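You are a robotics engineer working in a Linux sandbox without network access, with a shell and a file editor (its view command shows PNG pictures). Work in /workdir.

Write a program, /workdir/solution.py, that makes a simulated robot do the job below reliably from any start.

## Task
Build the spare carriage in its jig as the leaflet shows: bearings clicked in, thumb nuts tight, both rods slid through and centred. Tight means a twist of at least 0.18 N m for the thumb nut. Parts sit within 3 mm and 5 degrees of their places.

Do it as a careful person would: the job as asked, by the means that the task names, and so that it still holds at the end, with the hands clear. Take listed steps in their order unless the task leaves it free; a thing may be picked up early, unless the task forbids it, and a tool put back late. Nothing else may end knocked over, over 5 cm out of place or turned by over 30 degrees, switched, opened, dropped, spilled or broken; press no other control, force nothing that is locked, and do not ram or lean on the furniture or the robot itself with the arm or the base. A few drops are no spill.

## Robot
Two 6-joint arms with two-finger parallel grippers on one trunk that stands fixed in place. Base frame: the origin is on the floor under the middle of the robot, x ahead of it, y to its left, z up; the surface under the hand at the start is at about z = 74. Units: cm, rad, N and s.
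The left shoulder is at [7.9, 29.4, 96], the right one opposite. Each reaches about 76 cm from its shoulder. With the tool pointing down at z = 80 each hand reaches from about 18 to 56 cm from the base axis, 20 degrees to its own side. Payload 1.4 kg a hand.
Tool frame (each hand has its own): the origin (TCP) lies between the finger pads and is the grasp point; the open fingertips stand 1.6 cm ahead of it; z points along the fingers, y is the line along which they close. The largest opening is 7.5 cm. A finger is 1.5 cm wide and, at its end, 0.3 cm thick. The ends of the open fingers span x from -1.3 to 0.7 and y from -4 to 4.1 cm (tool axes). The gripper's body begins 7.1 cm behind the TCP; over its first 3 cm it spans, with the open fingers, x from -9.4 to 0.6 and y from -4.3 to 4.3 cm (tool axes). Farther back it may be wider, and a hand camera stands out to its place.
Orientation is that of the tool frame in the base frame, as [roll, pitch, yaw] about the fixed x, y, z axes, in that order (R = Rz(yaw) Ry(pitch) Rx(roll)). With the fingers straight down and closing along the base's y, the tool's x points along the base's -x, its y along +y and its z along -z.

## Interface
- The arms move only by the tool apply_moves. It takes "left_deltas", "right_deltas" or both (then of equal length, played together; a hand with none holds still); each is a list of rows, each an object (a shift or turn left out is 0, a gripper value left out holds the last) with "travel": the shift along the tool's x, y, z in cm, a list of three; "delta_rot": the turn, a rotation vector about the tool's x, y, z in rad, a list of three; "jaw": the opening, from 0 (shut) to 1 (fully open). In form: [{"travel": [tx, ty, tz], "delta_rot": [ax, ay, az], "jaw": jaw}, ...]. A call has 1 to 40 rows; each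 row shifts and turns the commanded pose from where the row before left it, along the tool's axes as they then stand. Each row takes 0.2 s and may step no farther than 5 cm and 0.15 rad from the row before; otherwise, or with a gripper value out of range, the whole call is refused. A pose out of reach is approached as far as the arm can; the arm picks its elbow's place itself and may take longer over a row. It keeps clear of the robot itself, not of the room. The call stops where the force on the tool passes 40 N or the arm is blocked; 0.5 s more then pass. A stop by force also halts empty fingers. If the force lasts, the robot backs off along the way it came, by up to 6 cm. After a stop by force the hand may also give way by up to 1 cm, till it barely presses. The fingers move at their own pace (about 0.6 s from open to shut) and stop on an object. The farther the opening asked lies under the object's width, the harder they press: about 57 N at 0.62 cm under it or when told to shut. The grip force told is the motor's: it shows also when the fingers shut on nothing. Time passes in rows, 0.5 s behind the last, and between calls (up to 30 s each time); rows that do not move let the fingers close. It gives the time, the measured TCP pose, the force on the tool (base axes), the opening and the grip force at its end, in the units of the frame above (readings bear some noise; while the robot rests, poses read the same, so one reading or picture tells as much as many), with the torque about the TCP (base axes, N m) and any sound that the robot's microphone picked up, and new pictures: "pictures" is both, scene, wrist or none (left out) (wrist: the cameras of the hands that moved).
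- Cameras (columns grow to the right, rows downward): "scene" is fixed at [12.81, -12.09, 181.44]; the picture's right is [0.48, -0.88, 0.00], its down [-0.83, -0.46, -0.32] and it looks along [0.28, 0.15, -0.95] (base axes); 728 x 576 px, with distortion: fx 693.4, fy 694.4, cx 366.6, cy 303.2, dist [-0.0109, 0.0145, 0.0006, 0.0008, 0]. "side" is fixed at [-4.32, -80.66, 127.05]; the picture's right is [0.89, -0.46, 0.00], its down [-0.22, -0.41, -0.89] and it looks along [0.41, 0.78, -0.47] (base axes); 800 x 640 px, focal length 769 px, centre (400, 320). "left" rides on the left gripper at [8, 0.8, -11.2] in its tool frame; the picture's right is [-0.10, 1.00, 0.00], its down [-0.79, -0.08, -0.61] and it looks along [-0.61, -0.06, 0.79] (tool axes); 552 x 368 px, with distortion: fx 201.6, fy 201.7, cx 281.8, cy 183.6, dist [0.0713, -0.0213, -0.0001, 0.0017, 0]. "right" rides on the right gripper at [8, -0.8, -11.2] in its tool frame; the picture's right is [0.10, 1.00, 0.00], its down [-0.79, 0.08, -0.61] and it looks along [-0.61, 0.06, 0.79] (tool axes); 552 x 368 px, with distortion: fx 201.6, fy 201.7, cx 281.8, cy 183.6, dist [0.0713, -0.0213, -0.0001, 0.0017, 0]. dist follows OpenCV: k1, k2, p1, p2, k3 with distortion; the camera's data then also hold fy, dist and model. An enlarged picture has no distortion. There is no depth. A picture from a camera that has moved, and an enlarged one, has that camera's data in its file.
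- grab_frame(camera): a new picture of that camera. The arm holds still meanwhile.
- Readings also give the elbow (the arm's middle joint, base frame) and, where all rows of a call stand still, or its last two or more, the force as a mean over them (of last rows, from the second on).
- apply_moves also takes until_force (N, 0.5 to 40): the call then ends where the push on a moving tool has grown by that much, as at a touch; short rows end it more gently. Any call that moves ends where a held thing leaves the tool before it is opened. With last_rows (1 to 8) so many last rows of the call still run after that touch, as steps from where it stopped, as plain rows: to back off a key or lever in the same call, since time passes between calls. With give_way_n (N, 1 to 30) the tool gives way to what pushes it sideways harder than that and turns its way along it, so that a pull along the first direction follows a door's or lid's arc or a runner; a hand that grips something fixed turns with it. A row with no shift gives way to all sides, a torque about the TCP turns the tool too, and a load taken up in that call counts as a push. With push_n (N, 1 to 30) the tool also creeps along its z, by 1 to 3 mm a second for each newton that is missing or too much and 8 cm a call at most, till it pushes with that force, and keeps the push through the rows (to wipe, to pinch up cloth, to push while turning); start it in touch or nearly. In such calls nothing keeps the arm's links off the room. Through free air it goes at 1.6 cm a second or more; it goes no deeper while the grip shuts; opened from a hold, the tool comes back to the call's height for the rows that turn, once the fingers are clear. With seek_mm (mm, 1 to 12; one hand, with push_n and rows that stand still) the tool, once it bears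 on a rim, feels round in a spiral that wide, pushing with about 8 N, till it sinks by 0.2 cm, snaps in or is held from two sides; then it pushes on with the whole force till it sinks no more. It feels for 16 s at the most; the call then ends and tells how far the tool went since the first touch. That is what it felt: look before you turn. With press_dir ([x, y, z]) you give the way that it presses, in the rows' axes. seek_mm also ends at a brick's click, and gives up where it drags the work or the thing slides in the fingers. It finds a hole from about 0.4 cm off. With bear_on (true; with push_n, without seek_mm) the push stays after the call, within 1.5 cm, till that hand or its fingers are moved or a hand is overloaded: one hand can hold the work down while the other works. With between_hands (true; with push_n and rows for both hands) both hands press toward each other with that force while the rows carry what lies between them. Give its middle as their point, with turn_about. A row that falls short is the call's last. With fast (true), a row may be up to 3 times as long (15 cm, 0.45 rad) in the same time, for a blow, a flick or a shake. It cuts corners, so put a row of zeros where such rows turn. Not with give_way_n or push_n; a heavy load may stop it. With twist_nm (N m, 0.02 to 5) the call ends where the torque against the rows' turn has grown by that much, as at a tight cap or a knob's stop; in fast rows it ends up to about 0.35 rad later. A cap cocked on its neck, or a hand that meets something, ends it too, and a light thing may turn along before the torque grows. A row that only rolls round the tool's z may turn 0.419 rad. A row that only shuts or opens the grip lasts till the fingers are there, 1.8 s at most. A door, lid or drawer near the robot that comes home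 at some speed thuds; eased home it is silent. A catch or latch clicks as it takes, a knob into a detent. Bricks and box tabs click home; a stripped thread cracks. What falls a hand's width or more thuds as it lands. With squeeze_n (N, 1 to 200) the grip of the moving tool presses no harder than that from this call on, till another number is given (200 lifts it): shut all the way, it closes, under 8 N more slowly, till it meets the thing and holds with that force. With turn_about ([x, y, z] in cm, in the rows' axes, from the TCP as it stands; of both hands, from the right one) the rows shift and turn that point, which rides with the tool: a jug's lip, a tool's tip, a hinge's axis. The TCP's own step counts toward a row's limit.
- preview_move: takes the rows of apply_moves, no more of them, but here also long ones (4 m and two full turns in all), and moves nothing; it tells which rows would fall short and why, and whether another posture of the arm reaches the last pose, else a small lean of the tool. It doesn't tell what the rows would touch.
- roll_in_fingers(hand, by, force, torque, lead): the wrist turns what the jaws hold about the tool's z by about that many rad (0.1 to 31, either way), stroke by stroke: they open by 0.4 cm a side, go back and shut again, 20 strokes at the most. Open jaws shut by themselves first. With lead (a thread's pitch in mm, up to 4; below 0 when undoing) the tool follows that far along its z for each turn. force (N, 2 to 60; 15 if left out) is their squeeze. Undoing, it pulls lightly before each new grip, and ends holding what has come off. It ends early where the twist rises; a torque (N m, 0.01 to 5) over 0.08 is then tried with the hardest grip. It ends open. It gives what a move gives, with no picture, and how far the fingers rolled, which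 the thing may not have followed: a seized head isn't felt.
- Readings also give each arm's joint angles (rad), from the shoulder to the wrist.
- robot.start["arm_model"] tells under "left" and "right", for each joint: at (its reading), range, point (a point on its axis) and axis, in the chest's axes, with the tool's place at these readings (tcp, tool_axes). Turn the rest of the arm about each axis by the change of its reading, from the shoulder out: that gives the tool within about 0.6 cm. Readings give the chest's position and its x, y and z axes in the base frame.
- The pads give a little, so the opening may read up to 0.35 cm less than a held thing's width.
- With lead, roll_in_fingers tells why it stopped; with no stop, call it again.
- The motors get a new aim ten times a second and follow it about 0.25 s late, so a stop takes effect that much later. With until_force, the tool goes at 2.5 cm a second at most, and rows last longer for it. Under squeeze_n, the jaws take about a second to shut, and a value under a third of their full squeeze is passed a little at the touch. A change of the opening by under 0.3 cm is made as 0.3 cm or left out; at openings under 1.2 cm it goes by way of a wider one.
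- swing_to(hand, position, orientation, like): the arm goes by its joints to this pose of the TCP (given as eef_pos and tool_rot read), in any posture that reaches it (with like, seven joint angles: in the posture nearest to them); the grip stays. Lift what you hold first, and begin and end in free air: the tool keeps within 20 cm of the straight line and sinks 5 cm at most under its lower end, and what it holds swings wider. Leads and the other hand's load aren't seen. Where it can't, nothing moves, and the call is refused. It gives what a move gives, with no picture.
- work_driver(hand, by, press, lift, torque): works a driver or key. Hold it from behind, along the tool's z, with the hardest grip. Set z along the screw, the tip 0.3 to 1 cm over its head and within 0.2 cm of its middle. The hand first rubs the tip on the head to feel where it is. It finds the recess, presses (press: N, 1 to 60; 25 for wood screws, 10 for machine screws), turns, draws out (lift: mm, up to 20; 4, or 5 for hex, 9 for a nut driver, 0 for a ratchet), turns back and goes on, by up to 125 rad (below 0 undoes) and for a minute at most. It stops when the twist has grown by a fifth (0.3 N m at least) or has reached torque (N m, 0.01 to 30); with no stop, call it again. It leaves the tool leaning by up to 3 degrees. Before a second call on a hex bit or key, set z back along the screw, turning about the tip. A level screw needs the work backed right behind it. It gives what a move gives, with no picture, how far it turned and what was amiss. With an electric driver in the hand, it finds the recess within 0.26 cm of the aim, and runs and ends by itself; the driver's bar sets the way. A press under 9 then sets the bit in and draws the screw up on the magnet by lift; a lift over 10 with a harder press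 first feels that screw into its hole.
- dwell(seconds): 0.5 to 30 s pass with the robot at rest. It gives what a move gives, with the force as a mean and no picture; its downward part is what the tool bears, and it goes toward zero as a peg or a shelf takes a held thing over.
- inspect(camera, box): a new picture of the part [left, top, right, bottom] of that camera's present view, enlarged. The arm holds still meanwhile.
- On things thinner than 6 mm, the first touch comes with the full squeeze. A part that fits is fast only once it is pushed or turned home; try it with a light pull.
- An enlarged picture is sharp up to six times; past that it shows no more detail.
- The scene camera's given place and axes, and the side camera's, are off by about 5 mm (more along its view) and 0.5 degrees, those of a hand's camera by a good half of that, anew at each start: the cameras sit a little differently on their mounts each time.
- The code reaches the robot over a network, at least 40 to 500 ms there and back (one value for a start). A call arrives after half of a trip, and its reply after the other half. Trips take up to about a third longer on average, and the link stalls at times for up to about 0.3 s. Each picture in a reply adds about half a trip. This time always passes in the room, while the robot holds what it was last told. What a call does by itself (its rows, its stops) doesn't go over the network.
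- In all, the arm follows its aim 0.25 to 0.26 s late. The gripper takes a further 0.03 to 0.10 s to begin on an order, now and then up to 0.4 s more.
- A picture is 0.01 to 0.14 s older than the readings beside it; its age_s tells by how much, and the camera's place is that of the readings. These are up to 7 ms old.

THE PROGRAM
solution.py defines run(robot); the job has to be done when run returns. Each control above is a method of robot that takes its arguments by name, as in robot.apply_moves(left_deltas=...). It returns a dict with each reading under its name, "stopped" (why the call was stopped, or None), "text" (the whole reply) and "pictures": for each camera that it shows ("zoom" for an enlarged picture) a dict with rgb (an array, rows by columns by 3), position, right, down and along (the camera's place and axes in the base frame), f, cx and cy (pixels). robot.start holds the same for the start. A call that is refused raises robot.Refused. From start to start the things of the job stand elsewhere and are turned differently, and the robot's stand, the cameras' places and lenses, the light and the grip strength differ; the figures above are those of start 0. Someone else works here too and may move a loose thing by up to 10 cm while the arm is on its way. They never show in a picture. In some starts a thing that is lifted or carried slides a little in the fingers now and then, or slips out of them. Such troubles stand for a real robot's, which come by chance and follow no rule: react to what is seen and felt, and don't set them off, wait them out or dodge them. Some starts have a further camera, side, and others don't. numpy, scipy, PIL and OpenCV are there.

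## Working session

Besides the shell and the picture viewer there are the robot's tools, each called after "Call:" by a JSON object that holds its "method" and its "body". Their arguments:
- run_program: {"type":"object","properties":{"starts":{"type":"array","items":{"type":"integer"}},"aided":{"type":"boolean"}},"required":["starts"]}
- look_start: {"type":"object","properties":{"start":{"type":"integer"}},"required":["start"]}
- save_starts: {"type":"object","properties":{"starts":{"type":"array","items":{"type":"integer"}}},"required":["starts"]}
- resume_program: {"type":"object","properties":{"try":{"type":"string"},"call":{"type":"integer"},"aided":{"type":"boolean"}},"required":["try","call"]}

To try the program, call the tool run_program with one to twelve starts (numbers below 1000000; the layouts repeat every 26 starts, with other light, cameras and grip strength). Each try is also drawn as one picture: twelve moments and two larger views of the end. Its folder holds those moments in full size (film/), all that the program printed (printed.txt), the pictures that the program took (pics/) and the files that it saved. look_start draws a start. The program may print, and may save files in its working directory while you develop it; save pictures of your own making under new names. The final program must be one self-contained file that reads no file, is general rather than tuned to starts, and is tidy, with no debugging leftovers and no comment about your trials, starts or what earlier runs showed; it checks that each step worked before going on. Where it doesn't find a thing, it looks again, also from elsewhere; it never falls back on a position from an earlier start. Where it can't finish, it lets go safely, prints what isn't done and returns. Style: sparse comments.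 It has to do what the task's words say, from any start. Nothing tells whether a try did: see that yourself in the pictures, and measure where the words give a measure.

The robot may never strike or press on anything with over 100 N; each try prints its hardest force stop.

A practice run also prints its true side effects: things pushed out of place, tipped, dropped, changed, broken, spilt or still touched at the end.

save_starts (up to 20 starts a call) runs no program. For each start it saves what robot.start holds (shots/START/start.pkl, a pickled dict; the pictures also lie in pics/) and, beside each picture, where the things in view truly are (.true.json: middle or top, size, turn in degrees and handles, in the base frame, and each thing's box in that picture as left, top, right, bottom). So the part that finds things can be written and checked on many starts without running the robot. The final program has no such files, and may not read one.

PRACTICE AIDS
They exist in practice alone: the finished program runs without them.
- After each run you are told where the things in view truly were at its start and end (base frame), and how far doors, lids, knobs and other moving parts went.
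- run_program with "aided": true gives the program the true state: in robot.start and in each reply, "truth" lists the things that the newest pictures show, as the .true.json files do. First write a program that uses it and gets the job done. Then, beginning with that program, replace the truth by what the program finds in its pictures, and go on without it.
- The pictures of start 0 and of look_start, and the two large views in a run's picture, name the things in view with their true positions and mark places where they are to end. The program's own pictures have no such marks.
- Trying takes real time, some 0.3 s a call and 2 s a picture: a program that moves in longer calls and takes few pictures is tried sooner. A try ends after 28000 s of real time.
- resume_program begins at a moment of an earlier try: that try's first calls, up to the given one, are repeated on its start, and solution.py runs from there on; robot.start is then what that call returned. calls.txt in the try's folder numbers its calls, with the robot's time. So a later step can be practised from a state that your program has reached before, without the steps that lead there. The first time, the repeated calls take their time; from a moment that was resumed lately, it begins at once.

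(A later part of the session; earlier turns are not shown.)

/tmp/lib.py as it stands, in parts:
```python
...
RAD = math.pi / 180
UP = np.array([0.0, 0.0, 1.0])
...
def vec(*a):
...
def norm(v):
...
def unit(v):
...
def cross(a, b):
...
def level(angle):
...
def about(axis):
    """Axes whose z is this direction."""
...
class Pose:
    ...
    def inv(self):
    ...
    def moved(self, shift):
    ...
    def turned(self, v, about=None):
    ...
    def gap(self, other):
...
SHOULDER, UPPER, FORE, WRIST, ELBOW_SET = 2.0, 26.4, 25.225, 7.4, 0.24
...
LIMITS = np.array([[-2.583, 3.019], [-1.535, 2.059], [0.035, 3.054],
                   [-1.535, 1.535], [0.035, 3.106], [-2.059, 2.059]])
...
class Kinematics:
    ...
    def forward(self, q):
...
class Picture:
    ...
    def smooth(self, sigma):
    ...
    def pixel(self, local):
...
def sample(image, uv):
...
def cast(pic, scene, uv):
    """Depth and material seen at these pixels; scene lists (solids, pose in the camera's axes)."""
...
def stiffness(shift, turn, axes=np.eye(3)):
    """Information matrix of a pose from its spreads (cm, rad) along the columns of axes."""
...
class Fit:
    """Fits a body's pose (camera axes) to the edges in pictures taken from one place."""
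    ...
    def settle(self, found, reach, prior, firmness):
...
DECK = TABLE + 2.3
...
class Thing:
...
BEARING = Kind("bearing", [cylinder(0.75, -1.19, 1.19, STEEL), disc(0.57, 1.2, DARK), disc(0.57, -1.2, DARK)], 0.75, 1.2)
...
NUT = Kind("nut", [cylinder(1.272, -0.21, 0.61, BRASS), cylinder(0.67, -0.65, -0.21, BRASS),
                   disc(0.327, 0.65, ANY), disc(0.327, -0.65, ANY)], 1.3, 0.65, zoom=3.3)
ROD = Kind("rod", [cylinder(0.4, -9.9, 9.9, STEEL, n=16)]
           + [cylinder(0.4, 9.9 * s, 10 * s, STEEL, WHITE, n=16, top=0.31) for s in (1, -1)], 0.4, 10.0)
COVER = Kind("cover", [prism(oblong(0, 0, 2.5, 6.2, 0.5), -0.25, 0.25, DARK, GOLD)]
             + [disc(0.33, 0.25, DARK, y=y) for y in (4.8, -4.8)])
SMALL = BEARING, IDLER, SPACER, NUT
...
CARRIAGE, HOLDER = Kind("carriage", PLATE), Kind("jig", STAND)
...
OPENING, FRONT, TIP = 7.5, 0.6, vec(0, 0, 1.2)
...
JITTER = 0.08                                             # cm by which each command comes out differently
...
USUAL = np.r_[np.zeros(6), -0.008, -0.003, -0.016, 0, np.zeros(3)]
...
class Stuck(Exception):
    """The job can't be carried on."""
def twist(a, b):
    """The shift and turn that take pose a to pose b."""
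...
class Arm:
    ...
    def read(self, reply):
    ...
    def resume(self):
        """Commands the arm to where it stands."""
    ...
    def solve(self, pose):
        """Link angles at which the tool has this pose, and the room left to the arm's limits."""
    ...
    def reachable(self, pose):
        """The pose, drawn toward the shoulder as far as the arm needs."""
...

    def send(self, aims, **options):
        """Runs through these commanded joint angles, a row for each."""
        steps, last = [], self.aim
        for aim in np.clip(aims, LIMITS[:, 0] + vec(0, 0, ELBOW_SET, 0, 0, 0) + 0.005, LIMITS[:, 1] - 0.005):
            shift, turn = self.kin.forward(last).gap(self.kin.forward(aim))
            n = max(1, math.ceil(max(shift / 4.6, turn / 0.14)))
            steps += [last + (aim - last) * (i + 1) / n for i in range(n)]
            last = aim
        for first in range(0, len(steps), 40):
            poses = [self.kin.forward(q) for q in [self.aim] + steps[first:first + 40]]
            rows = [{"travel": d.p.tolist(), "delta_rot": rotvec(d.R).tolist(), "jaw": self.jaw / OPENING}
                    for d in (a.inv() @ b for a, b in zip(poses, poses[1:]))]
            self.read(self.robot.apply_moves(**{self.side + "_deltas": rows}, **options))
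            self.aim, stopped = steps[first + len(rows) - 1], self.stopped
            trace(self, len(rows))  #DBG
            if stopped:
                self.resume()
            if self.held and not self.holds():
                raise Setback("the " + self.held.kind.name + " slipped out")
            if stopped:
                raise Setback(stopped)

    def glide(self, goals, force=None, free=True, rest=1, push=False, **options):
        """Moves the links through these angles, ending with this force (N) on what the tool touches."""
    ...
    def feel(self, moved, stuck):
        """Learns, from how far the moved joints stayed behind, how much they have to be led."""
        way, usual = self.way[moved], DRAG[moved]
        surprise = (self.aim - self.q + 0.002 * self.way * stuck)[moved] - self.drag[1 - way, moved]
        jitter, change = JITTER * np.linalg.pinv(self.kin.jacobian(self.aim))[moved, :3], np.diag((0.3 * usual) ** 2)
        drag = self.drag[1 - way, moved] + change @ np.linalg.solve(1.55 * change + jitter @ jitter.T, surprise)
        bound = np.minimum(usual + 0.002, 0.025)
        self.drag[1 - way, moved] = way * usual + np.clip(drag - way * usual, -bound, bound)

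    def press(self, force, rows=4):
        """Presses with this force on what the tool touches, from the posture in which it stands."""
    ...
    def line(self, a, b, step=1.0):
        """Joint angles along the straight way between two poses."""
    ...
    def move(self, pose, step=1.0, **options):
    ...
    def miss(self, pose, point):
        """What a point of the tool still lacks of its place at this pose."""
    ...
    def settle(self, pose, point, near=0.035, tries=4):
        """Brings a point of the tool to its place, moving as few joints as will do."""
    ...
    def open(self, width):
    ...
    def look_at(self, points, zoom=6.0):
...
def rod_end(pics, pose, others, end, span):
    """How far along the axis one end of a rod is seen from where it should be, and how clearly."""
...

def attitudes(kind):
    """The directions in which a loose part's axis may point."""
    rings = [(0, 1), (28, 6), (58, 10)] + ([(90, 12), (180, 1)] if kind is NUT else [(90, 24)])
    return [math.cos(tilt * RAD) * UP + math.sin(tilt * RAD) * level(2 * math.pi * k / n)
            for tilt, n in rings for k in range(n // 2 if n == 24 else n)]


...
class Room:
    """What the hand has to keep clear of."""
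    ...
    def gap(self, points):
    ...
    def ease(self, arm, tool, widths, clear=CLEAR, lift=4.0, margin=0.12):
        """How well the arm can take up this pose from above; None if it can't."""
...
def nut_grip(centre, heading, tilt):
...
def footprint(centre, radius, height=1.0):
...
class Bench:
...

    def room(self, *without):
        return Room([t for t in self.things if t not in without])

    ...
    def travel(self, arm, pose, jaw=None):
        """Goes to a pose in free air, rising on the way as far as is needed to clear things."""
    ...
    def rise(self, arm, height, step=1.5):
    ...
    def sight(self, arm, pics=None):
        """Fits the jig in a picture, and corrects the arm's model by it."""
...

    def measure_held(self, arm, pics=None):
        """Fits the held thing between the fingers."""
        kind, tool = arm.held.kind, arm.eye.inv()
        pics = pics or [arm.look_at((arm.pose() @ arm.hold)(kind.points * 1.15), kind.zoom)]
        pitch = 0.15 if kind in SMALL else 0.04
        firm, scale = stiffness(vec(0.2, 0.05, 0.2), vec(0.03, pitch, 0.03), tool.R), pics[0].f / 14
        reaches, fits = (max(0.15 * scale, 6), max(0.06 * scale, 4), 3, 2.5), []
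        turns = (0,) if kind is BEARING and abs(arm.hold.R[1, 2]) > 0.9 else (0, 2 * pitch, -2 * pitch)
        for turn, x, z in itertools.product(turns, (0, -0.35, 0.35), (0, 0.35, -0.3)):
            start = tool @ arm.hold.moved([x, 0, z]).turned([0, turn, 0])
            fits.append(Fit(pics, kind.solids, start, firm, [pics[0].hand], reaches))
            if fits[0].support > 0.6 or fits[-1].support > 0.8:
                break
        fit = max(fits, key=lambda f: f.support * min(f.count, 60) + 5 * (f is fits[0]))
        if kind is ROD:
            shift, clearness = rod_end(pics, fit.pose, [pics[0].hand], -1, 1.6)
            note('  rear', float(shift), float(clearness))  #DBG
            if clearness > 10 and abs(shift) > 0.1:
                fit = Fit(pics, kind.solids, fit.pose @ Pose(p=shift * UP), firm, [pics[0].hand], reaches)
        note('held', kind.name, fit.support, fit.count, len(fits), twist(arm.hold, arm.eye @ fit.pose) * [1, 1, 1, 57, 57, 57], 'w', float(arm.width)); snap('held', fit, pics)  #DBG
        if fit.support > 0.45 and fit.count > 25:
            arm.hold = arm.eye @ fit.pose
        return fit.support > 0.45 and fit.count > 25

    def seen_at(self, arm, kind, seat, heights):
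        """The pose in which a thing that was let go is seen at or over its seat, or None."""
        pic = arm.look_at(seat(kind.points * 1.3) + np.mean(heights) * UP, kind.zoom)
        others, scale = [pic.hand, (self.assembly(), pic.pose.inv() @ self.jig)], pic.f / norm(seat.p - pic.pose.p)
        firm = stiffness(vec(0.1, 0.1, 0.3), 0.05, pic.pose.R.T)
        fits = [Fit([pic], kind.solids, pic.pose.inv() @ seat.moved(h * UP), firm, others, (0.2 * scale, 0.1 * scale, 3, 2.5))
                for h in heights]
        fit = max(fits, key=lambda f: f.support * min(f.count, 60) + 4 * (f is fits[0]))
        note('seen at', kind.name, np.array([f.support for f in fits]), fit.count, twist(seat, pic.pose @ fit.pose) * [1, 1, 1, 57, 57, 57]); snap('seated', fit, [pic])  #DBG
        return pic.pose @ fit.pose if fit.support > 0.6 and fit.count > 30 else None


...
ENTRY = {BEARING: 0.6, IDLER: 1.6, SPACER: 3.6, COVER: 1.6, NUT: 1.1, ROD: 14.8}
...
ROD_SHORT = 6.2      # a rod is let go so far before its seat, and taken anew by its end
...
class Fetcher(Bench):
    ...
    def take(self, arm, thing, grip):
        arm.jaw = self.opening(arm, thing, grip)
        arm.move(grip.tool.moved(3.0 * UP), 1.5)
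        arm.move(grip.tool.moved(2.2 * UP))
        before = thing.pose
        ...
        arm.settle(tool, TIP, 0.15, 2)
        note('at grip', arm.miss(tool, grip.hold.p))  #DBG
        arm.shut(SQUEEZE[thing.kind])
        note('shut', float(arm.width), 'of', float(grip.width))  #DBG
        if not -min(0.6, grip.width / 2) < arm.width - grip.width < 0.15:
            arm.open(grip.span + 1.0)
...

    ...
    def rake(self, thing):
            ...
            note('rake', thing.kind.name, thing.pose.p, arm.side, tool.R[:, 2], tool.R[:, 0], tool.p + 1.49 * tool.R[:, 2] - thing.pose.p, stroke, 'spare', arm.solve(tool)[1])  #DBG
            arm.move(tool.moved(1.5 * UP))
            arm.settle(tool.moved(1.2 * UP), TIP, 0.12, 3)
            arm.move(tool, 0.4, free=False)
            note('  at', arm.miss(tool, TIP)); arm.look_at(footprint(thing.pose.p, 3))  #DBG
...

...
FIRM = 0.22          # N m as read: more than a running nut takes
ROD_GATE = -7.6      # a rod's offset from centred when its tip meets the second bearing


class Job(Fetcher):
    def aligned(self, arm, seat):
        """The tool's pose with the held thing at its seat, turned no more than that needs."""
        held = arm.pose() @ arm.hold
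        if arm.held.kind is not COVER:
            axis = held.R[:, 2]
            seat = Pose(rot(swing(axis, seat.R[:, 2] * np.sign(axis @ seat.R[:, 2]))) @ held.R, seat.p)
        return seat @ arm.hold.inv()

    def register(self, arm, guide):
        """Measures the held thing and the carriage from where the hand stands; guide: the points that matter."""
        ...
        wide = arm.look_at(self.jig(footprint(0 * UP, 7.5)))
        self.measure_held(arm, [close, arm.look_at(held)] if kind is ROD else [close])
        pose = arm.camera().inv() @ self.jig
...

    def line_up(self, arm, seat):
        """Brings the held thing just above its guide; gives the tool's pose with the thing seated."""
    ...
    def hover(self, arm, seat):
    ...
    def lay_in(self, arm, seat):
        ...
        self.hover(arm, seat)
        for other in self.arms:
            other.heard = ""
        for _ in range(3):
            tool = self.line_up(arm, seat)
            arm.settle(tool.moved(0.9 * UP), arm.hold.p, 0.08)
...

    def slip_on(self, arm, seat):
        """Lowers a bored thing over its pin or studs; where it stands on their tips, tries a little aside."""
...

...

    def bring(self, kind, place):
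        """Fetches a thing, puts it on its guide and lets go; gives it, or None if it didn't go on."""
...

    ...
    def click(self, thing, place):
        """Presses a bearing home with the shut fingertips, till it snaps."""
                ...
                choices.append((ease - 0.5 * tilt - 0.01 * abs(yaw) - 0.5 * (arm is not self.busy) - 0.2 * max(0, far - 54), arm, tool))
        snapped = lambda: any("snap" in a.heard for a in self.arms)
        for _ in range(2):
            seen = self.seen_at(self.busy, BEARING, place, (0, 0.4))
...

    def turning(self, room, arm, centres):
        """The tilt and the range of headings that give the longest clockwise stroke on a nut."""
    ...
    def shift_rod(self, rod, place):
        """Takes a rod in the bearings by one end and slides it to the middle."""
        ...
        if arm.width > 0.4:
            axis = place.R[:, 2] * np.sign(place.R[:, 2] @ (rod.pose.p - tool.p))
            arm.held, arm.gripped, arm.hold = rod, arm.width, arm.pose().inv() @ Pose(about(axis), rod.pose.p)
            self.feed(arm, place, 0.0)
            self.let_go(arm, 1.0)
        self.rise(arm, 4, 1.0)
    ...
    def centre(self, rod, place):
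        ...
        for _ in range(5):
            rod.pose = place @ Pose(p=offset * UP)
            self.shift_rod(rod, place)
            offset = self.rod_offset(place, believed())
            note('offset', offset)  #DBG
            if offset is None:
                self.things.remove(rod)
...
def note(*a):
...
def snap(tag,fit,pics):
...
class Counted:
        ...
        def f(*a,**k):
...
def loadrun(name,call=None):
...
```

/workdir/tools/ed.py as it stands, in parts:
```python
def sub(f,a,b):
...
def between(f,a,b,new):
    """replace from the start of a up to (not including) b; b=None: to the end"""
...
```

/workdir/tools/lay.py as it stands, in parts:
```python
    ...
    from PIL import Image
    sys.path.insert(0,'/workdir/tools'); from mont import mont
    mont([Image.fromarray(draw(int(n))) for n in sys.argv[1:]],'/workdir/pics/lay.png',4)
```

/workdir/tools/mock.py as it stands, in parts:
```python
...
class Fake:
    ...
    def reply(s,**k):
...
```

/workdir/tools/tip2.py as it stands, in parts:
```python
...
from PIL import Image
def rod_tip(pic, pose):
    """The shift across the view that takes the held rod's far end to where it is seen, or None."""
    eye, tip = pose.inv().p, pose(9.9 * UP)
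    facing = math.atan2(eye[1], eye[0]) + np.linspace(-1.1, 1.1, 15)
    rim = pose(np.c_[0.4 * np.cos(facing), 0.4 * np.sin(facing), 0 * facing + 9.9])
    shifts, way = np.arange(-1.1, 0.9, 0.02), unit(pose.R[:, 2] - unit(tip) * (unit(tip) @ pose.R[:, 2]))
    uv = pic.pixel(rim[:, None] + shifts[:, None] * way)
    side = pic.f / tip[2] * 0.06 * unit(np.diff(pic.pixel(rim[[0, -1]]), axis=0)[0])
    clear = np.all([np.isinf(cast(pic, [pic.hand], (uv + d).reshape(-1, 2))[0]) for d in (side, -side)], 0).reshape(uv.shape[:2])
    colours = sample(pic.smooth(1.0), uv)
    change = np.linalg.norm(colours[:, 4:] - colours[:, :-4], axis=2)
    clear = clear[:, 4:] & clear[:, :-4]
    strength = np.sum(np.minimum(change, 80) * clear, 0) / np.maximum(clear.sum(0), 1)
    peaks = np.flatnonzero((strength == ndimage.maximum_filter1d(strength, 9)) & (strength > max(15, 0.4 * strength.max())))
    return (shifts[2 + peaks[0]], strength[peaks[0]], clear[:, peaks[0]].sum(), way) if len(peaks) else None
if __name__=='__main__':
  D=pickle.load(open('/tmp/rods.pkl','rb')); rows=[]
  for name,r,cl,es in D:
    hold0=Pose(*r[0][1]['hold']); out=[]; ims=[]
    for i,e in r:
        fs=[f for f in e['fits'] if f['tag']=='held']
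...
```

```bash
cd /workdir; cat src/c_models.py; cat tools/ed.py; sed -n 1,60p tools/mock.py
```

```text
# ---------------------------------------------------------------- the things

# Carriage axes: origin in the middle of the base plate's top, the rods along y.
DECK = TABLE + 2.3
ALONG = about(vec(0, 1, 0))
CORNERS = [(1, 1), (1, -1), (-1, 1), (-1, -1)]
CLIPS = [vec(4.2 * sx, 3.6 * sy, 1.05) for sx, sy in CORNERS]
PINS = [vec(1.3 * sx, 1.7 * sy, 1.9) for sx, sy in CORNERS]
STUDS = [vec(0, 4.8 * sy, 3.6) for sy in (1, -1)]


def disc(radius, z, material, x=0.0, y=0.0):
    return cylinder(radius, z - 0.002, z + 0.002, ANY, material, n=16, x=x, y=y)


def jig_solids():
    label = prism(oblong(-7.36, 0, 0.01, 3.7), -1.95, -0.85, SKIP)
    stand = [prism(oblong(0, 0, 7.35, 7.9), -2.3, -0.5, WOOD), label]
    plate = [prism(oblong(0, 0, 5.6, 6.2, 0.4), -0.5, 0, DARK, GOLD)]
    for (sx, sy), (x, y, _), (px, py, top) in zip(CORNERS, CLIPS, PINS):
        stand += [prism(oblong(6.12 * sx, 1.4 * sy, 0.47, 0.59), -0.5, -0.07, DARK),
                  prism(oblong(2.4 * sx, 6.71 * sy, 0.99, 0.46), -0.5, -0.07, DARK)]
        plate += [prism(oblong(x, y, 1.1, 1.55), 0, 0.3, DARK),
                  cylinder(0.45, 0, 0.3, STEEL, n=12, x=px, y=py),
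                  cylinder(0.25, 0.3, top - 0.18, STEEL, n=12, x=px, y=py),
                  cylinder(0.25, top - 0.18, top, STEEL, n=12, x=px, y=py, top=0.16)]
        for s in (1, -1):
            plate += [prism(oblong(x + 0.96 * s, y, 0.13, 0.5), 0.3, 1.23, DARK),
                      prism(oblong(x, y + 1.4 * s, 0.6, 0.14), 0.3, 0.55, DARK)]
    for x, y, top in STUDS:
        plate += [cylinder(0.3, 0, top - 0.14, STEEL, n=12, y=y),
                  cylinder(0.3, top - 0.14, top, STEEL, n=12, y=y, top=0.21)]
    return stand, plate


STAND, PLATE = jig_solids()
JIG = STAND + PLATE


class Kind:
    """A shape; a round part has its axis along z."""

    def __init__(self, name, solids, radius=0.0, half=0.0, zoom=6.0):
        self.name, self.solids, self.radius, self.half, self.zoom = name, solids, radius, half, zoom
        points = []
        for s in solids:
            step = max(0.22, np.ptp(s.corners, axis=0).max() / 45)
            points += [np.linspace(a, b, 2 + int(norm(b - a) / step)) for a, b in s.corners[s.edges[:, :2]]]
        points = np.vstack(points)
        self.points = points[np.unique(np.round(points / 0.17), axis=0, return_index=True)[1]]
        self.slabs = [s for s in solids if np.sort(np.ptp(s.corners, axis=0))[1] > 2]

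    def extent(self, axis):
        """How far the part reaches below its middle."""
        return self.half * abs(axis[2]) + self.radius * math.hypot(axis[0], axis[1])


class Thing:
    def __init__(self, kind, pose, merit=0.0):
        self.kind, self.pose, self.merit = kind, pose, merit
        self.mounted = False


def blocks(name, material, *boxes):
    return Kind(name, [prism(oblong(*box[:4]), *box[4:], material) for box in boxes])


BEARING = Kind("bearing", [cylinder(0.75, -1.19, 1.19, STEEL), disc(0.57, 1.2, DARK), disc(0.57, -1.2, DARK)], 0.75, 1.2)
IDLER = Kind("idler", [cylinder(0.9, 0.55, 0.7, BLUE, creased=True), cylinder(0.62, -0.55, 0.55, BLUE),
                       cylinder(0.9, -0.7, -0.55, BLUE, creased=True)], 0.9, 0.7)
SPACER = Kind("spacer", [cylinder(0.7, -0.98, 0.98, WHITE, creased=True)], 0.7, 1.0)
NUT = Kind("nut", [cylinder(1.272, -0.21, 0.61, BRASS), cylinder(0.67, -0.65, -0.21, BRASS),
                   disc(0.327, 0.65, ANY), disc(0.327, -0.65, ANY)], 1.3, 0.65, zoom=3.3)
ROD = Kind("rod", [cylinder(0.4, -9.9, 9.9, STEEL, n=16)]
           + [cylinder(0.4, 9.9 * s, 10 * s, STEEL, WHITE, n=16, top=0.31) for s in (1, -1)], 0.4, 10.0)
COVER = Kind("cover", [prism(oblong(0, 0, 2.5, 6.2, 0.5), -0.25, 0.25, DARK, GOLD)]
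             + [disc(0.33, 0.25, DARK, y=y) for y in (4.8, -4.8)])
SMALL = BEARING, IDLER, SPACER, NUT
COUNTS = {BEARING: 4, IDLER: 4, SPACER: 2, COVER: 1, NUT: 2, ROD: 2}
CARRIAGE, HOLDER = Kind("carriage", PLATE), Kind("jig", STAND)
BOARD = Kind("parts board", [prism(oblong(0, 0, 7, 10), 0, 0.8, WOOD)] + [
    solid for y in (-7.2, -2.4, 2.4, 7.2) for peg, ridge in ((4.7, -3.5), (0.1, -5.3))
    for solid in (cylinder(0.2, 0.8, 1.4, STEEL, n=8, x=peg, y=y), prism(oblong(ridge, y, 0.15, 0.6), 0.8, 1.15, WOOD))])
ROD_REST = blocks("rod rest", WOOD, (0, 0, 4, 6, 0, 0.6), *[(0, y, 3.3, 0.6, 0.6, 1.6) for y in (5, -5)],
                  *[(x, y, 0.15, 0.6, 1.6, 2) for y in (5, -5) for x in (-2.8, -1.6, 1.6, 2.8)])
COVER_REST = blocks("cover rest", WOOD, (0, 0, 2.2, 4.5, 0, 0.5), *[(0, y, 2.9, 0.55, 0, 1.4) for y in (3.7, -3.7)])
PLATFORM = blocks("robot's platform", DARK, (0, 0, 16.3, 43.7, 0, 10.8))
LEAFLET = Kind("leaflet", [Solid(*[[(0, y, 0), (17, y, 25.5), (19, y, 0)] for y in (-21.3, 21.3)], WHITE)])

# Gripper in tool axes. A finger's sections: z, x of its back, y of its inner and its outer face.
OPENING, FRONT, TIP = 7.5, 0.6, vec(0, 0, 1.2)
SECTIONS = [(1.49, -0.65, -0.02, 0.24), (-1.14, -2.81, 0.03, 0.71), (-4.5, -6.44, 0.45, 2.11)]


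def finger_solids(width):
    solids = []
    for s in (1, -1):
        rings = [np.array([(x, s * (width / 2 + y), z) for x, y in
                           ((FRONT, inner), (FRONT, outer), (back, outer), (back, inner))])
                 for z, back, inner, outer in SECTIONS]
        solids += [Solid(a, b, DARK) for a, b in zip(rings, rings[1:])]
    return solids + [prism(oblong(-4.4, 0, 5.1, max(4.3, width / 2 + 2.8)), -8.7, -4.5, SKIP)]
def sub(f,a,b):
    f='/workdir/src/'+f if '/' not in f else f
    s=open(f).read(); assert s.count(a)==1,(f,s.count(a),a); open(f,'w').write(s.replace(a,b))
def between(f,a,b,new):
    """replace from the start of a up to (not including) b; b=None: to the end"""
    f='/workdir/src/'+f if '/' not in f else f
    s=open(f).read(); assert s.count(a)==1,(f,s.count(a),a); i=s.index(a); j=s.index(b,i+1) if b else len(s)
    open(f,'w').write(s[:i]+new+s[j:])
"""mock.py RUN [call] [steps]: runs the job's logic from a saved state on an ideal robot, without vision"""
exec(open('/tmp/lib.py').read())
import sys,inspect as _i
class Fake:
    def __init__(s,job): s.job=job; s.t=0; s.real={a.side:a.q.copy() for a in job.arms}; s.q={a.side:a.aim.copy() for a in job.arms}; s.w={a.side:a.width for a in job.arms}; s.calls=0; s.pics=0; s.stop={a.side:0 for a in job.arms}
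    Refused=Exception
    def reply(s,**k):
        r=dict(stopped=None,text='time',time=s.t,**k); s.calls+=1; NOW[1]+=1; s.t+=1
        for a in s.job.arms:
            q=s.real[a.side]; T=a.kin.forward(q)
            r.update({a.side+'_eef_pos':T.p,a.side+'_tool_rot':Rotation.from_matrix(T.R).as_euler('xyz'),a.side+'_joint angles':np.insert(q,2,0),a.side+'_grip_width':s.w[a.side],a.side+'_grasp_force':0,a.side+'_ft_force':[0,0,0],a.side+'_moment':[0,0,.5]})
            if norm(a.load)>.15: r['heard']='snap'
        return r
    def apply_moves(s,**k):
        for a in s.job.arms:
            rows=k.get(a.side+'_deltas')
            if rows:
                assert len(rows)<=40; T=a.kin.forward(s.q[a.side])
                for r in rows:
                    assert norm(r['travel'])<=5 and norm(r['delta_rot'])<=.15; T=T@Pose(rot(r['delta_rot']),r['travel']); s.t+=.2
                    q,reach=a.kin.inverse(T)
                    if reach<0 or (q<LIMITS[:,0]).any() or (q>LIMITS[:,1]).any(): note('!! OUT OF RANGE',q,reach)
                    if not a.load.any() or r is rows[-1]: s.real[a.side]=np.clip(s.real[a.side],q-a.load-DRAG,q-a.load+DRAG)
                s.q[a.side]=q; s.w[a.side]=max(rows[-1]['jaw']*7.5,s.stop[a.side]); s.stop[a.side]*=rows[-1]['jaw']==0
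        return s.reply()
    def swing_to(s,**k):
        a=getattr(s.job,k['hand']); s.q[a.side]=a.aim.copy(); a.way=a.way*0; a.load=a.load*0; return s.reply()
    def dwell(s,**k): return s.reply()
class FakePic(Picture):
    def __init__(s,arm,box):
        s.w,s.h=552,372; s.f=arm.lens['f']*552/(box[2]-box[0]); s.c=vec(276,186); s.pose=arm.camera(); s.hand=([],Pose()); s.n=0; s.links=arm.links()
def look(arm,box): arm.robot.pics+=1; NOW[1]+=1; return FakePic(arm,box)
Arm.look=look
class Fit:
    def __init__(s,pics,solids,pose,firm,*a,**k): s.pose,s.support,s.count,s.information,s.outlines=pose,.9,500,firm,[]
slide=lambda pic,solids,pose,*a,**k:pose
snap=lambda *a:None
rod_end=lambda *a:(0.,50.)
checkpoint=lambda job,tag,**k:note('CHECKPOINT',tag)
class PartFinder:
    def __init__(s,pic,things,*a): s.things=things
    def shows(s,p): return False
    def parts(s):
        out=[Thing(t.kind,t.pose,t.merit) for t in s.things if t.kind in SMALL and not t.mounted]
        for t in out: t.info=[0]; t.fit=None
        return out
_shut=Arm.shut
def shut(arm,force):
    f=_i.stack()[1].frame.f_locals; arm.robot.stop[arm.side]=f['grip'].width-.05 if 'grip' in f else 2.55; _shut(arm,force)
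Arm.shut=shut
_turn=Job.turn
Job.turn=lambda *a,**k:_turn(*a,**k) or True
if __name__=='__main__':
    job,pics,L=loadrun(sys.argv[1],int(sys.argv[2]) if len(sys.argv)>2 else None)
    if len(sys.argv)>3: STEPS=[STEPS[i] for i in eval(sys.argv[3])]
    robot=Fake(job)
    for a in job.arms: a.robot=robot; a.heard=''
    t0=time.time()
    try: main(job,{})
    except Exception:
```

```bash
cd /workdir; for r in runs/021_*; do echo -n "${r#runs/021_start}: "; awk '/CHECKPOINT rod/{r=1} /CHECKPOINT (bearing|spacer|nut|cover)/{r=0} r&&/entering/{sub(/.*entering /,""); printf "%s | ", $0} r&&/gate 0/{printf "## "}' $r/log.txt | sed 's/  */ /g'; echo; done
```

```text
3120: (0, 0) [-0.27 1.3 -0.12] | (0, 0) [-0.13 1.2 0.03] | (0.15, 0) [-0.24 1.25 0.05] | (-0.15, 0) [-0.1 1.23 0.09] | (0.3, 0) [-0.01 1.28 0.08] | (-0.3, 0) [-0.17 1.23 0.08] | (0, 0.13) [-0.13 1.39 0.23] | (0, -0.13) [-0.08 1.2 -0.09] | (0.45, 0) [-0.19 0.25 -0.62] | ## (0, 0) [-0.01 0.01 0.05] | ## ## 
3121: (0, 0) [-0.25 1.16 0.29] | (0, 0) [-0.19 1.1 0.33] | (0.15, 0) [-0.16 1.03 0.24] | (-0.15, 0) [-0. 0.63 0.25] | (0.3, 0) [0.12 0.08 0.06] | ## ## (0, 0) [-0.06 1.29 0.31] | (0, 0) [-0.05 0.17 -0.19] | ## ## 
3122: (0, 0) [0.05 0.03 0.02] | ## ## ## (0, 0) [ 0.09 0.5 -0.02] | ## ## 
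3123: 
3125: 
3126: (0, 0) [-0.57 1.21 -0.13] | (0, 0) [-0.09 1.24 0.17] | (0.15, 0) [-0.26 1.14 -0.24] | (-0.15, 0) [-0.07 2.16 0.37] | (0.3, 0) [-0.01 1.03 0.27] | (0, 0) [-0.03 1.14 -0.04] | (0, 0) [-0.51 2.15 0.86] | (0.15, 0) [0.73 1.23 0.26] | (-0.15, 0) [-0.38 1.25 0.37] | (0.3, 0) [ 0.01 0.93 -0.22] | (-0.3, 0) [-0.71 1.26 0.36] | (0, 0.13) [-0.28 0.73 -0.21] | (0, -0.13) [-0.3 0.63 -0.27] | (0.45, 0) [-0.23 0.19 -0.38] | ## ## ## (0, 0) [ 0.01 0.63 -0.04] | (0, 0) [-0. 0. -0.07] | ## 
3129: (0, 0) [-0.16 0.83 0.08] | (0, 0) [-0.07 0.21 0.03] | ## ## 
3130: (0, 0) [-0.53 1.31 -0.07] | (0, 0) [-0.24 1.38 -0.12] | (0.15, 0) [-0.11 2.06 0.2 ] | (-0.15, 0) [-0.52 1.2 -0.11] | (0.3, 0) [0.33 1.5 0.08] | (-0.3, 0) [-0.32 1.22 0.02] | (0, 0.13) [-0.24 1.25 0.06] | (0, -0.13) [-0.02 1.27 0.29] | (0, 0) [-0.57 0.35 -0.05] | ## 
3132: 
3136: (0, 0) [ 0.04 -0.65 0.06] | (0, 0) [ 0.11 -1.13 0.51] | (0.15, 0) [ 0.27 -1.17 0.4 ] | (-0.15, 0) [ 0.06 -1.08 0.46] | (0.3, 0) [ 0.2 -0.87 -0.07] | (-0.3, 0) [-0.03 -1.23 0.6 ] | (0, 0.13) [ 0.58 -1.06 0.49] | (0, -0.13) [-0.01 -1.04 0.52] | (0.45, 0) [ 0.1 -0.16 -0.22] | ## (0, 0) [-0.3 -0.85 -0.08] | (0, 0) [-0.25 -1.12 0.25] | (0.15, 0) [-0.4 -0.97 -0.08] | (-0.15, 0) [-0.29 -1.35 0.28] | (0.3, 0) [-0.28 -0.88 -0.49] | (-0.3, 0) [-0.63 -0.76 0.02] | (0, 0.13) [-0.33 -0.66 0.07] | (0, -0.13) [-0.52 -0.65 0.06] | (0.45, 0) [-0.27 -0.76 -0.19] | (-0.45, 0) [-0.51 -0.94 0.52] | (0, 0) [-0.29 -0.94 0.3 ] | (0, 0) [-0.02 -0.58 0.09] | ## 
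3138: 
3144: (0, 0) [0.11 0.05 0.08] | ## ## (0, 0) [-0.02 0.03 0.01] | ## ## 
```

```bash
cd /workdir; cp -r src src_v21; cat > /tmp/e1.py <<'P'
import sys; sys.path.insert(0,'/workdir/tools')
from ed import *
# --- arm
sub('d_arm.py','''        steps, last = [], self.aim
        for aim in np.clip(aims, LIMITS[:, 0] + vec(0, 0, ELBOW_SET, 0, 0, 0) + 0.005, LIMITS[:, 1] - 0.005):
            shift, turn = self.kin.forward(last).gap(self.kin.forward(aim))
            n = max(1, math.ceil(max(shift / 4.6, turn / 0.14)))
            steps += [last + (aim - last) * (i + 1) / n for i in range(n)]
            last = aim
''','''        aims = np.clip(aims, LIMITS[:, 0] + vec(0, 0, ELBOW_SET, 0, 0, 0) + 0.005, LIMITS[:, 1] - 0.005)
        steps = [q for a, b in zip([self.aim, *aims], aims) for q in self.split(a, b)]
''')
sub('d_arm.py','''    def send(self, aims, **options):''','''    def split(self, a, b):
        """The way between two sets of joint angles, in steps that a row may take."""
        shift, turn = self.kin.forward(a).gap(self.kin.forward(b))
        if shift < 4.8 and turn < 0.145 and np.abs(b - a).max() < 0.3:
            return [b]
        return self.split(a, (a + b) / 2) + self.split((a + b) / 2, b)

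    def send(self, aims, **options):''')
sub('d_arm.py','''        jitter, change = JITTER''','''        if np.abs(surprise).max() > 0.06:
            note('SURPRISE', moved, np.round(surprise, 3).tolist(), self.q)  #DBG
            return self.resume()
        jitter, change = JITTER''')
# --- rod tip
sub('e_find.py','''def attitudes(kind):''','''def rod_tip(pic, pose):
    """The shift across the view that takes a held rod's far end to where it is seen, or None."""
    eye, tip, axis = pose.inv().p, pose(9.9 * UP), pose.R[:, 2]
    facing = math.atan2(eye[1], eye[0]) + np.linspace(-1.35, 1.35, 19)
    rim = pose(np.c_[0.4 * np.cos(facing), 0.4 * np.sin(facing), np.full(19, 9.9)])
    shifts, way = np.arange(-1.1, 0.9, 0.02), unit(axis - unit(tip) * (unit(tip) @ axis))
    uv = pic.pixel(rim[:, None] + shifts[:, None] * way)
    side = pic.f / tip[2] * 0.04 * unit(np.diff(pic.pixel(rim[[0, -1]]), axis=0)[0])
    clear = np.all([np.isinf(cast(pic, [pic.hand], (uv + d).reshape(-1, 2))[0]) for d in (side, -side)], 0).reshape(19, -1)
    clear, colours = clear[:, 4:] & clear[:, :-4], sample(pic.smooth(1.0), uv)
    change = np.minimum(np.linalg.norm(colours[:, 4:] - colours[:, :-4], axis=2), 80)
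    strength = np.sum(change * clear, 0) / np.maximum(clear.sum(0), 1)
    peaks = np.flatnonzero((strength == ndimage.maximum_filter1d(strength, 9)) & (strength > max(15, 0.4 * strength.max())))
    note('  tip', [(round(shifts[2 + i], 2), int(strength[i]), int(clear[:, i].sum())) for i in peaks[:3]])  #DBG
    if len(peaks) and strength[peaks[0]] > 40 and clear[:, peaks[0]].sum() > 1:
        return shifts[2 + peaks[0]] * way
    return None


def attitudes(kind):''')
between('g_bench.py','''    def measure_held(self, arm, pics=None):''','''    def seen_at(''','''    def measure_held(self, arm, close=None):
        """Fits the held thing between the fingers."""
        kind, tool = arm.held.kind, arm.eye.inv()
        if kind is ROD:
            return self.measure_rod(arm, close)
        pic = close or arm.look_at((arm.pose() @ arm.hold)(kind.points * 1.15), kind.zoom)
        pitch = 0.15 if kind in SMALL else 0.04
        firm, scale = stiffness(vec(0.2, 0.05, 0.2), vec(0.03, pitch, 0.03), tool.R), pic.f / 14
        reaches, fits = (max(0.15 * scale, 6), max(0.06 * scale, 4), 3, 2.5), []
        turns = (0,) if kind is BEARING and abs(arm.hold.R[1, 2]) > 0.9 else (0, 2 * pitch, -2 * pitch)
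        for turn, x, z in itertools.product(turns, (0, -0.35, 0.35), (0, 0.35, -0.3)):
            start = tool @ arm.hold.moved([x, 0, z]).turned([0, turn, 0])
            fits.append(Fit([pic], kind.solids, start, firm, [pic.hand], reaches))
            if fits[0].support > 0.6 or fits[-1].support > 0.8:
                break
        fit = max(fits, key=lambda f: f.support * min(f.count, 60) + 5 * (f is fits[0]))
        note('held', kind.name, fit.support, fit.count, len(fits), twist(arm.hold, arm.eye @ fit.pose) * [1, 1, 1, 57, 57, 57], 'w', float(arm.width)); snap('held', fit, [pic])  #DBG
        if fit.support > 0.45 and fit.count > 25:
            arm.hold = arm.eye @ fit.pose

    def measure_rod(self, arm, close):
        """A held rod's sides tell how it lies across the fingers, its ends how far it has slid and dipped."""
        whole, pose = arm.look_at((arm.pose() @ arm.hold)(ROD.points * 1.15)), arm.eye.inv() @ arm.hold
        pics = [whole] + [close] * bool(close)
        firm = stiffness(vec(0.01, 0.05, 0.01), vec(0.03, 0.001, 0.03), arm.eye.R.T)
        fit = Fit(pics, ROD.solids, pose, firm, [whole.hand], (8, 5, 3, 2.5))
        if fit.support > 0.45 and fit.count > 25:
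            pose = fit.pose
        shift, clearness = rod_end([whole], pose, [whole.hand], -1, 1.6)
        if clearness > 10:
            pose = pose @ Pose(p=shift * UP)
        dip = close and rod_tip(close, pose)
        if dip is not None:
            pose = pose.turned(cross(pose.R[:, 2], dip) / 19, pose(-10 * UP))
        note('held rod', fit.support, fit.count, 'rear', float(shift), float(clearness), 'tip moved', (arm.eye @ pose)(10 * UP) - arm.hold(10 * UP), 'w', float(arm.width)); snap('held', fit, pics)  #DBG
        arm.hold = arm.eye @ pose

''')
# --- fetch
sub('h_fetch.py','''        note('at grip', arm.miss(tool, grip.hold.p))  #DBG
''','''        note('at grip', arm.miss(tool, grip.hold.p))  #DBG
        if arm.miss(tool, TIP)[2] < -0.15:
            arm.press(0 * UP, 2)
''')
sub('h_fetch.py','''            arm.move(tool.moved(1.5 * UP))
            arm.settle(tool.moved(1.2 * UP), TIP, 0.12, 3)
''','''            if arm.pose().gap(tool)[1] > 0.3:
                self.rise(arm, 4)
                self.travel(arm, tool.moved(4 * UP))
            arm.move(tool.moved(1.5 * UP))
            arm.settle(tool.moved(1.2 * UP), TIP, 0.12, 3)
''')
# --- job
between('i_job.py','''        held = arm.pose() @ arm.hold
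        if arm.held.kind is not COVER:''','''    def register(''','''        if arm.held.kind is not COVER:
            spin = twist(seat, arm.pose() @ arm.hold)[3:] @ seat.R[:, 2]
            seat = seat.turned(np.clip(spin, -0.04, 0.04) * seat.R[:, 2])
        return seat @ arm.hold.inv()

''')
sub('i_job.py','''self.measure_held(arm, [close, arm.look_at(held)] if kind is ROD else [close])''','''self.measure_held(arm, close)''')
between('i_job.py','''    def slip_on(self, arm, seat):''','''    def bring(self''','''    def feel_in(self, arm, mouth, point, way, along, span, depth):
        """Rubs a point of the held thing to and fro over its guide's mouth; tells whether it sinks in."""
        stops, lead = [-arm.miss(mouth, point)], 0.15
        sign = math.copysign(1, stops[0] @ along)
        for aside in (0, 0, 0.1, -0.1, 0.2, -0.2, None):
            here, sinks, sign = stops[-1], np.array(stops) @ way, -sign
            note('  feel', aside, float(sinks[-1]), float(here @ along), float(here @ cross(way, along)), 'lead', float(lead), arm.reply[arm.side + '_ft_force'])  #DBG
            if sinks[-1] > min(depth, sinks.min() + 0.8 * depth):
                return norm(cross(here, way)) < 0.55
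            if aside is None:
                return arm.held.kind is NUT and np.ptp(np.array(stops[-3:]) @ along) < 0.2
            goal = sign * (span + lead) * along + aside * cross(way, along) + sinks[-1] * way
            path = np.linspace(here, goal, 2 + int(norm(goal - here) / 0.12))[1:]
            arm.glide([arm.solve(mouth.moved(shift))[0] for shift in path], 3.0 * way, push=True)
            stops.append(-arm.miss(mouth, point))
            lead = np.clip(lead + 0.8 * (span - sign * stops[-1] @ along), 0, 0.6)

    def slip_on(self, arm, seat):
        """Lowers a bored thing over its pin or studs."""
        self.hover(arm, seat)
        kind, entry = arm.held.kind, ENTRY[arm.held.kind]
        out = unit((seat.p - arm.kin.base) * (1, 1, 0))
        for yaw in (0, 0.015, -0.015):
            tool = self.line_up(arm, seat).turned(yaw * UP, seat.p)
            foot, mouth = arm.hold.p - arm.pose().R[2] * kind.half, tool.moved(entry * UP)
            arm.settle(mouth.moved(0.3 * UP), foot, 0.05)
            note('lined', arm.miss(mouth.moved(0.3 * UP), foot))  #DBG
            arm.move(mouth.moved(-0.8 * UP), 0.25, free=False)
            if self.feel_in(arm, mouth, foot, -UP, out, 0.28, 0.33):
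                if kind is NUT:
                    self.turn(arm, seat.p, -0.9)
                    arm.press(0 * UP, 2)
                else:
                    arm.move(Pose(arm.pose().R, vec(*arm.pose().p[:2], tool.p[2] + 0.1)), 0.5, free=False)
                    note('down', arm.miss(tool, foot))  #DBG
                return True
            arm.press(0 * UP, 2)
            arm.move(arm.pose().moved(1.2 * UP), 0.5, free=False)
        self.rise(arm, 3, 1.0)
        return False

    def thread(self, arm, seat):
        """Slides the held rod through the first bearing and into the second."""
        axis, tip = seat.R[:, 2], lambda: arm.hold(10 * UP)
        at = lambda depth: self.aligned(arm, seat).moved((depth - ENTRY[ROD]) * axis)
        self.travel(arm, seat.moved(-(ENTRY[ROD] + 3) * axis + 5 * UP) @ arm.hold.inv())
        self.sight(arm)
        self.measure_held(arm)
        arm.move(arm.reachable(at(-3)), 1.0)
        for up in (0, 0, 0.2, -0.2, 0.4):
            for _ in range(3):
                arm.move(at(-1.4), 0.6)
                self.register(arm, footprint(seat.p - 5.3 * axis, 1.6))
                note('line up', arm.miss(at(-1.4), tip()), twist(arm.pose(), at(-1.4))[3:] * 57)  #DBG
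                if norm(arm.miss(at(-1.4), tip())) < 0.5:
                    break
            mouth = at(0).moved(up * UP)
            arm.move(mouth.moved(-0.6 * axis), 0.4)
            arm.settle(mouth.moved(-0.5 * axis), tip(), 0.05)
            note('lined', up, arm.miss(mouth.moved(-0.5 * axis), tip()))  #DBG
            arm.move(mouth.moved(1.2 * axis), 0.3, free=False)
            if self.feel_in(arm, mouth, tip(), axis, UP, 0.3, 0.75):
                lack = cross(axis, arm.miss(at(1.2), tip())) / norm(tip())
                arm.hold = arm.pose().inv() @ (arm.pose() @ arm.hold).turned(lack, arm.pose()(TIP))
                self.feed(arm, seat, -ROD_SHORT, 0.4)
                return True
            arm.press(0 * UP, 2)
            arm.move(arm.pose().moved((arm.miss(mouth, tip()) @ axis - 1.2) * axis), 0.5, free=False)
        arm.move(arm.reachable(at(-3)), 0.6)
        self.rise(arm, 4, 1.0)
        return False

    def feed(self, arm, line, target, near):
        """Slides the held rod in its bearings to this offset, in short pushes; stirs it where it sticks."""
        axis, lag, stir = line.R[:, 2], 0.1, 0.0
        offset = lambda: ((arm.pose() @ arm.hold).p - line.p) @ axis
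        with contextlib.suppress(Setback):
            for _ in range(24):
                start = offset()
                rest = target - start
                if abs(rest) < near or stir > 0.05 or self.heard("pop"):
                    break
                step, tool = math.copysign(min(abs(rest) + lag, 1.3), rest), self.aligned(arm, line).moved(-0.05 * UP)
                ways = [line.R @ level(0.6 * i) * stir * min(1, i / 4, (19 - i) / 4) for i in range(20 if stir else 3)]
                arm.glide([arm.solve(tool.moved((start + step * min(1, (i + 1) / 3)) * axis).turned(way, line.p - 3.6 * axis))[0]
                           for i, way in enumerate(ways)], free=False)
                made = (offset() - start) * np.sign(step)
                note('fed', float(offset()), 'step', float(step), 'made', float(made), 'stir', stir, arm.miss(tool.moved(offset() * axis), TIP), np.round(arm.aim - arm.q, 3).tolist())  #DBG
                lag = np.clip(abs(step) - made, 0, 1) if made < abs(rest) else 0.7 * lag
                stir = stir + 0.012 if abs(step) > 1 and made < min(0.45, abs(rest) / 2) else 0.0
            arm.press(0 * UP, 2)

''')
sub('i_job.py','''        for other in self.arms:
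            other.heard = ""
        for _ in range(3):
            tool = self.line_up(arm, seat)''','''        self.listen()
        for _ in range(3):
            tool = self.line_up(arm, seat)''')
sub('i_job.py','''        snapped = lambda: any("snap" in a.heard for a in self.arms)
''','''        snapped = lambda: self.heard("snap")
''')
sub('g_bench.py','''    def room(self, *without):''','''    def listen(self):
        for arm in self.arms:
            arm.heard = ""

    def heard(self, sound):
        return any(sound in arm.heard for arm in self.arms)

    def room(self, *without):''')
sub('i_job.py','''            axis = place.R[:, 2] * np.sign(place.R[:, 2] @ (rod.pose.p - tool.p))
            arm.held, arm.gripped, arm.hold = rod, arm.width, arm.pose().inv() @ Pose(about(axis), rod.pose.p)
            self.feed(arm, place, 0.0)
''','''            line = Pose(about(place.R[:, 2] * np.sign(place.R[:, 2] @ (rod.pose.p - tool.p))), place.p)
            arm.held, arm.gripped, arm.hold = rod, arm.width, arm.pose().inv() @ Pose(line.R, rod.pose.p)
            self.feed(arm, line, 0.0, 0.07)
''')
sub('i_job.py','''ROD_GATE = -7.6      # a rod's offset from centred when its tip meets the second bearing
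''','')
sub('i_job.py','''            rod.pose = place @ Pose(p=offset * UP)
            self.shift_rod(rod, place)
''','''            rod.pose = place @ Pose(p=offset * UP)
            self.reseat(place)
            self.shift_rod(rod, place)
            self.reseat(place)
''')
sub('i_job.py','''    def turning(self, room''','''    def reseat(self, place):
        """Presses home again a bearing that was heard to leave its clip."""
        if self.heard("pop"):
            self.listen()
            for bearing in sorted((t for t in self.things if t.kind is BEARING and t.mounted), key=lambda t: norm(t.pose.p - place.p))[:2]:
                seat, bearing.mounted = bearing.pose, False
                snapped = self.click(bearing, seat)
                bearing.pose, bearing.mounted = seat, True
                if snapped:
                    return
            raise Stuck("a bearing has come out of its clip")

    def turning(self, room''')
P
python /tmp/e1.py && ./mk.sh && cat > /tmp/t1.py <<'P'
exec(open('/tmp/lib.py').read())
job,pics,L=loadrun('021_start3132',None)
for x in (48.2,53.2,58.2):
  for y in (5,0,-5,-10,-15):
    job.jig=Pose(None,[x,y,DECK])
    things=[Thing(HOLDER,job.jig),Thing(COVER,job.jig@Pose(p=[0,0,2.25]))]
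    out=[]
    for sy in (4.8,-4.8):
      c=job.jig(vec(0,sy,3.15)); room=Room(things+[Thing(NUT,job.jig@Pose(p=[0,-sy,3.15]))])
      for m in (0.4,1.0,1.6):
        ch=[]
        for arm in job.arms:
          arm.errors=USUAL; arm.trim=Pose()
          o=c-arm.kin.base; headings=math.atan2(o[1],o[0])+np.arange(100,-101,-10)*RAD
          for tilt in np.arange(0,46,5)*RAD:
            free=[all(room.ease(arm,nut_grip(k,h,tilt),(3.6,),0.25,2,m) is not None for k in (c,c+0.6*UP)) for h in headings]
            runs,n=ndimage.label(free)
            for k in range(n):
              s=headings[runs==k+1]; ch.append((s[0]-s[-1]-1.5*tilt,s[0]-s[-1],tilt,arm.side[0]))
        b=max(ch); out.append('%s%3.0f/%2.0f'%(b[3],b[1]/RAD,b[2]/RAD))
      out.append('|')
    print(x,y,' '.join(out))
P
python /tmp/t1.py
```

```text
48.2 5 l200/ 0 l200/ 0 l200/ 5 | l200/10 r160/20 l160/30 |
48.2 0 l200/ 5 l200/10 l200/10 | r200/ 5 r200/10 r200/10 |
48.2 -5 r200/10 l160/20 r160/30 | r200/ 0 r200/ 0 r200/ 5 |
48.2 -10 r200/ 5 r200/ 5 r200/10 | r200/ 0 r200/ 0 r200/ 0 |
48.2 -15 r200/ 0 r200/ 0 r200/ 5 | r200/ 0 r200/ 0 r200/ 0 |
53.2 5 l200/10 l160/15 l160/25 | r120/30 r120/35 l120/35 |
53.2 0 l140/25 l140/30 l140/35 | r140/25 r140/30 r140/35 |
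53.2 -5 r120/30 r120/35 r120/35 | r200/10 r160/15 r160/25 |
53.2 -10 r140/25 r140/25 r140/30 | r200/ 5 r200/10 r200/10 |
53.2 -15 r200/10 r200/10 r160/20 | r200/ 5 r200/ 5 r200/ 5 |
58.2 5 l120/30 l120/35 l120/40 | l100/40 r100/45 r100/45 |
58.2 0 l120/40 l120/45 l100/40 | r120/40 r120/45 r100/40 |
58.2 -5 r100/40 r100/45 r100/45 | r120/30 r120/35 r120/40 |
58.2 -10 r120/40 r120/45 r120/45 | r140/30 r140/35 r140/40 |
58.2 -15 r120/30 r120/35 r120/35 | r140/20 r140/25 r140/30 |
```

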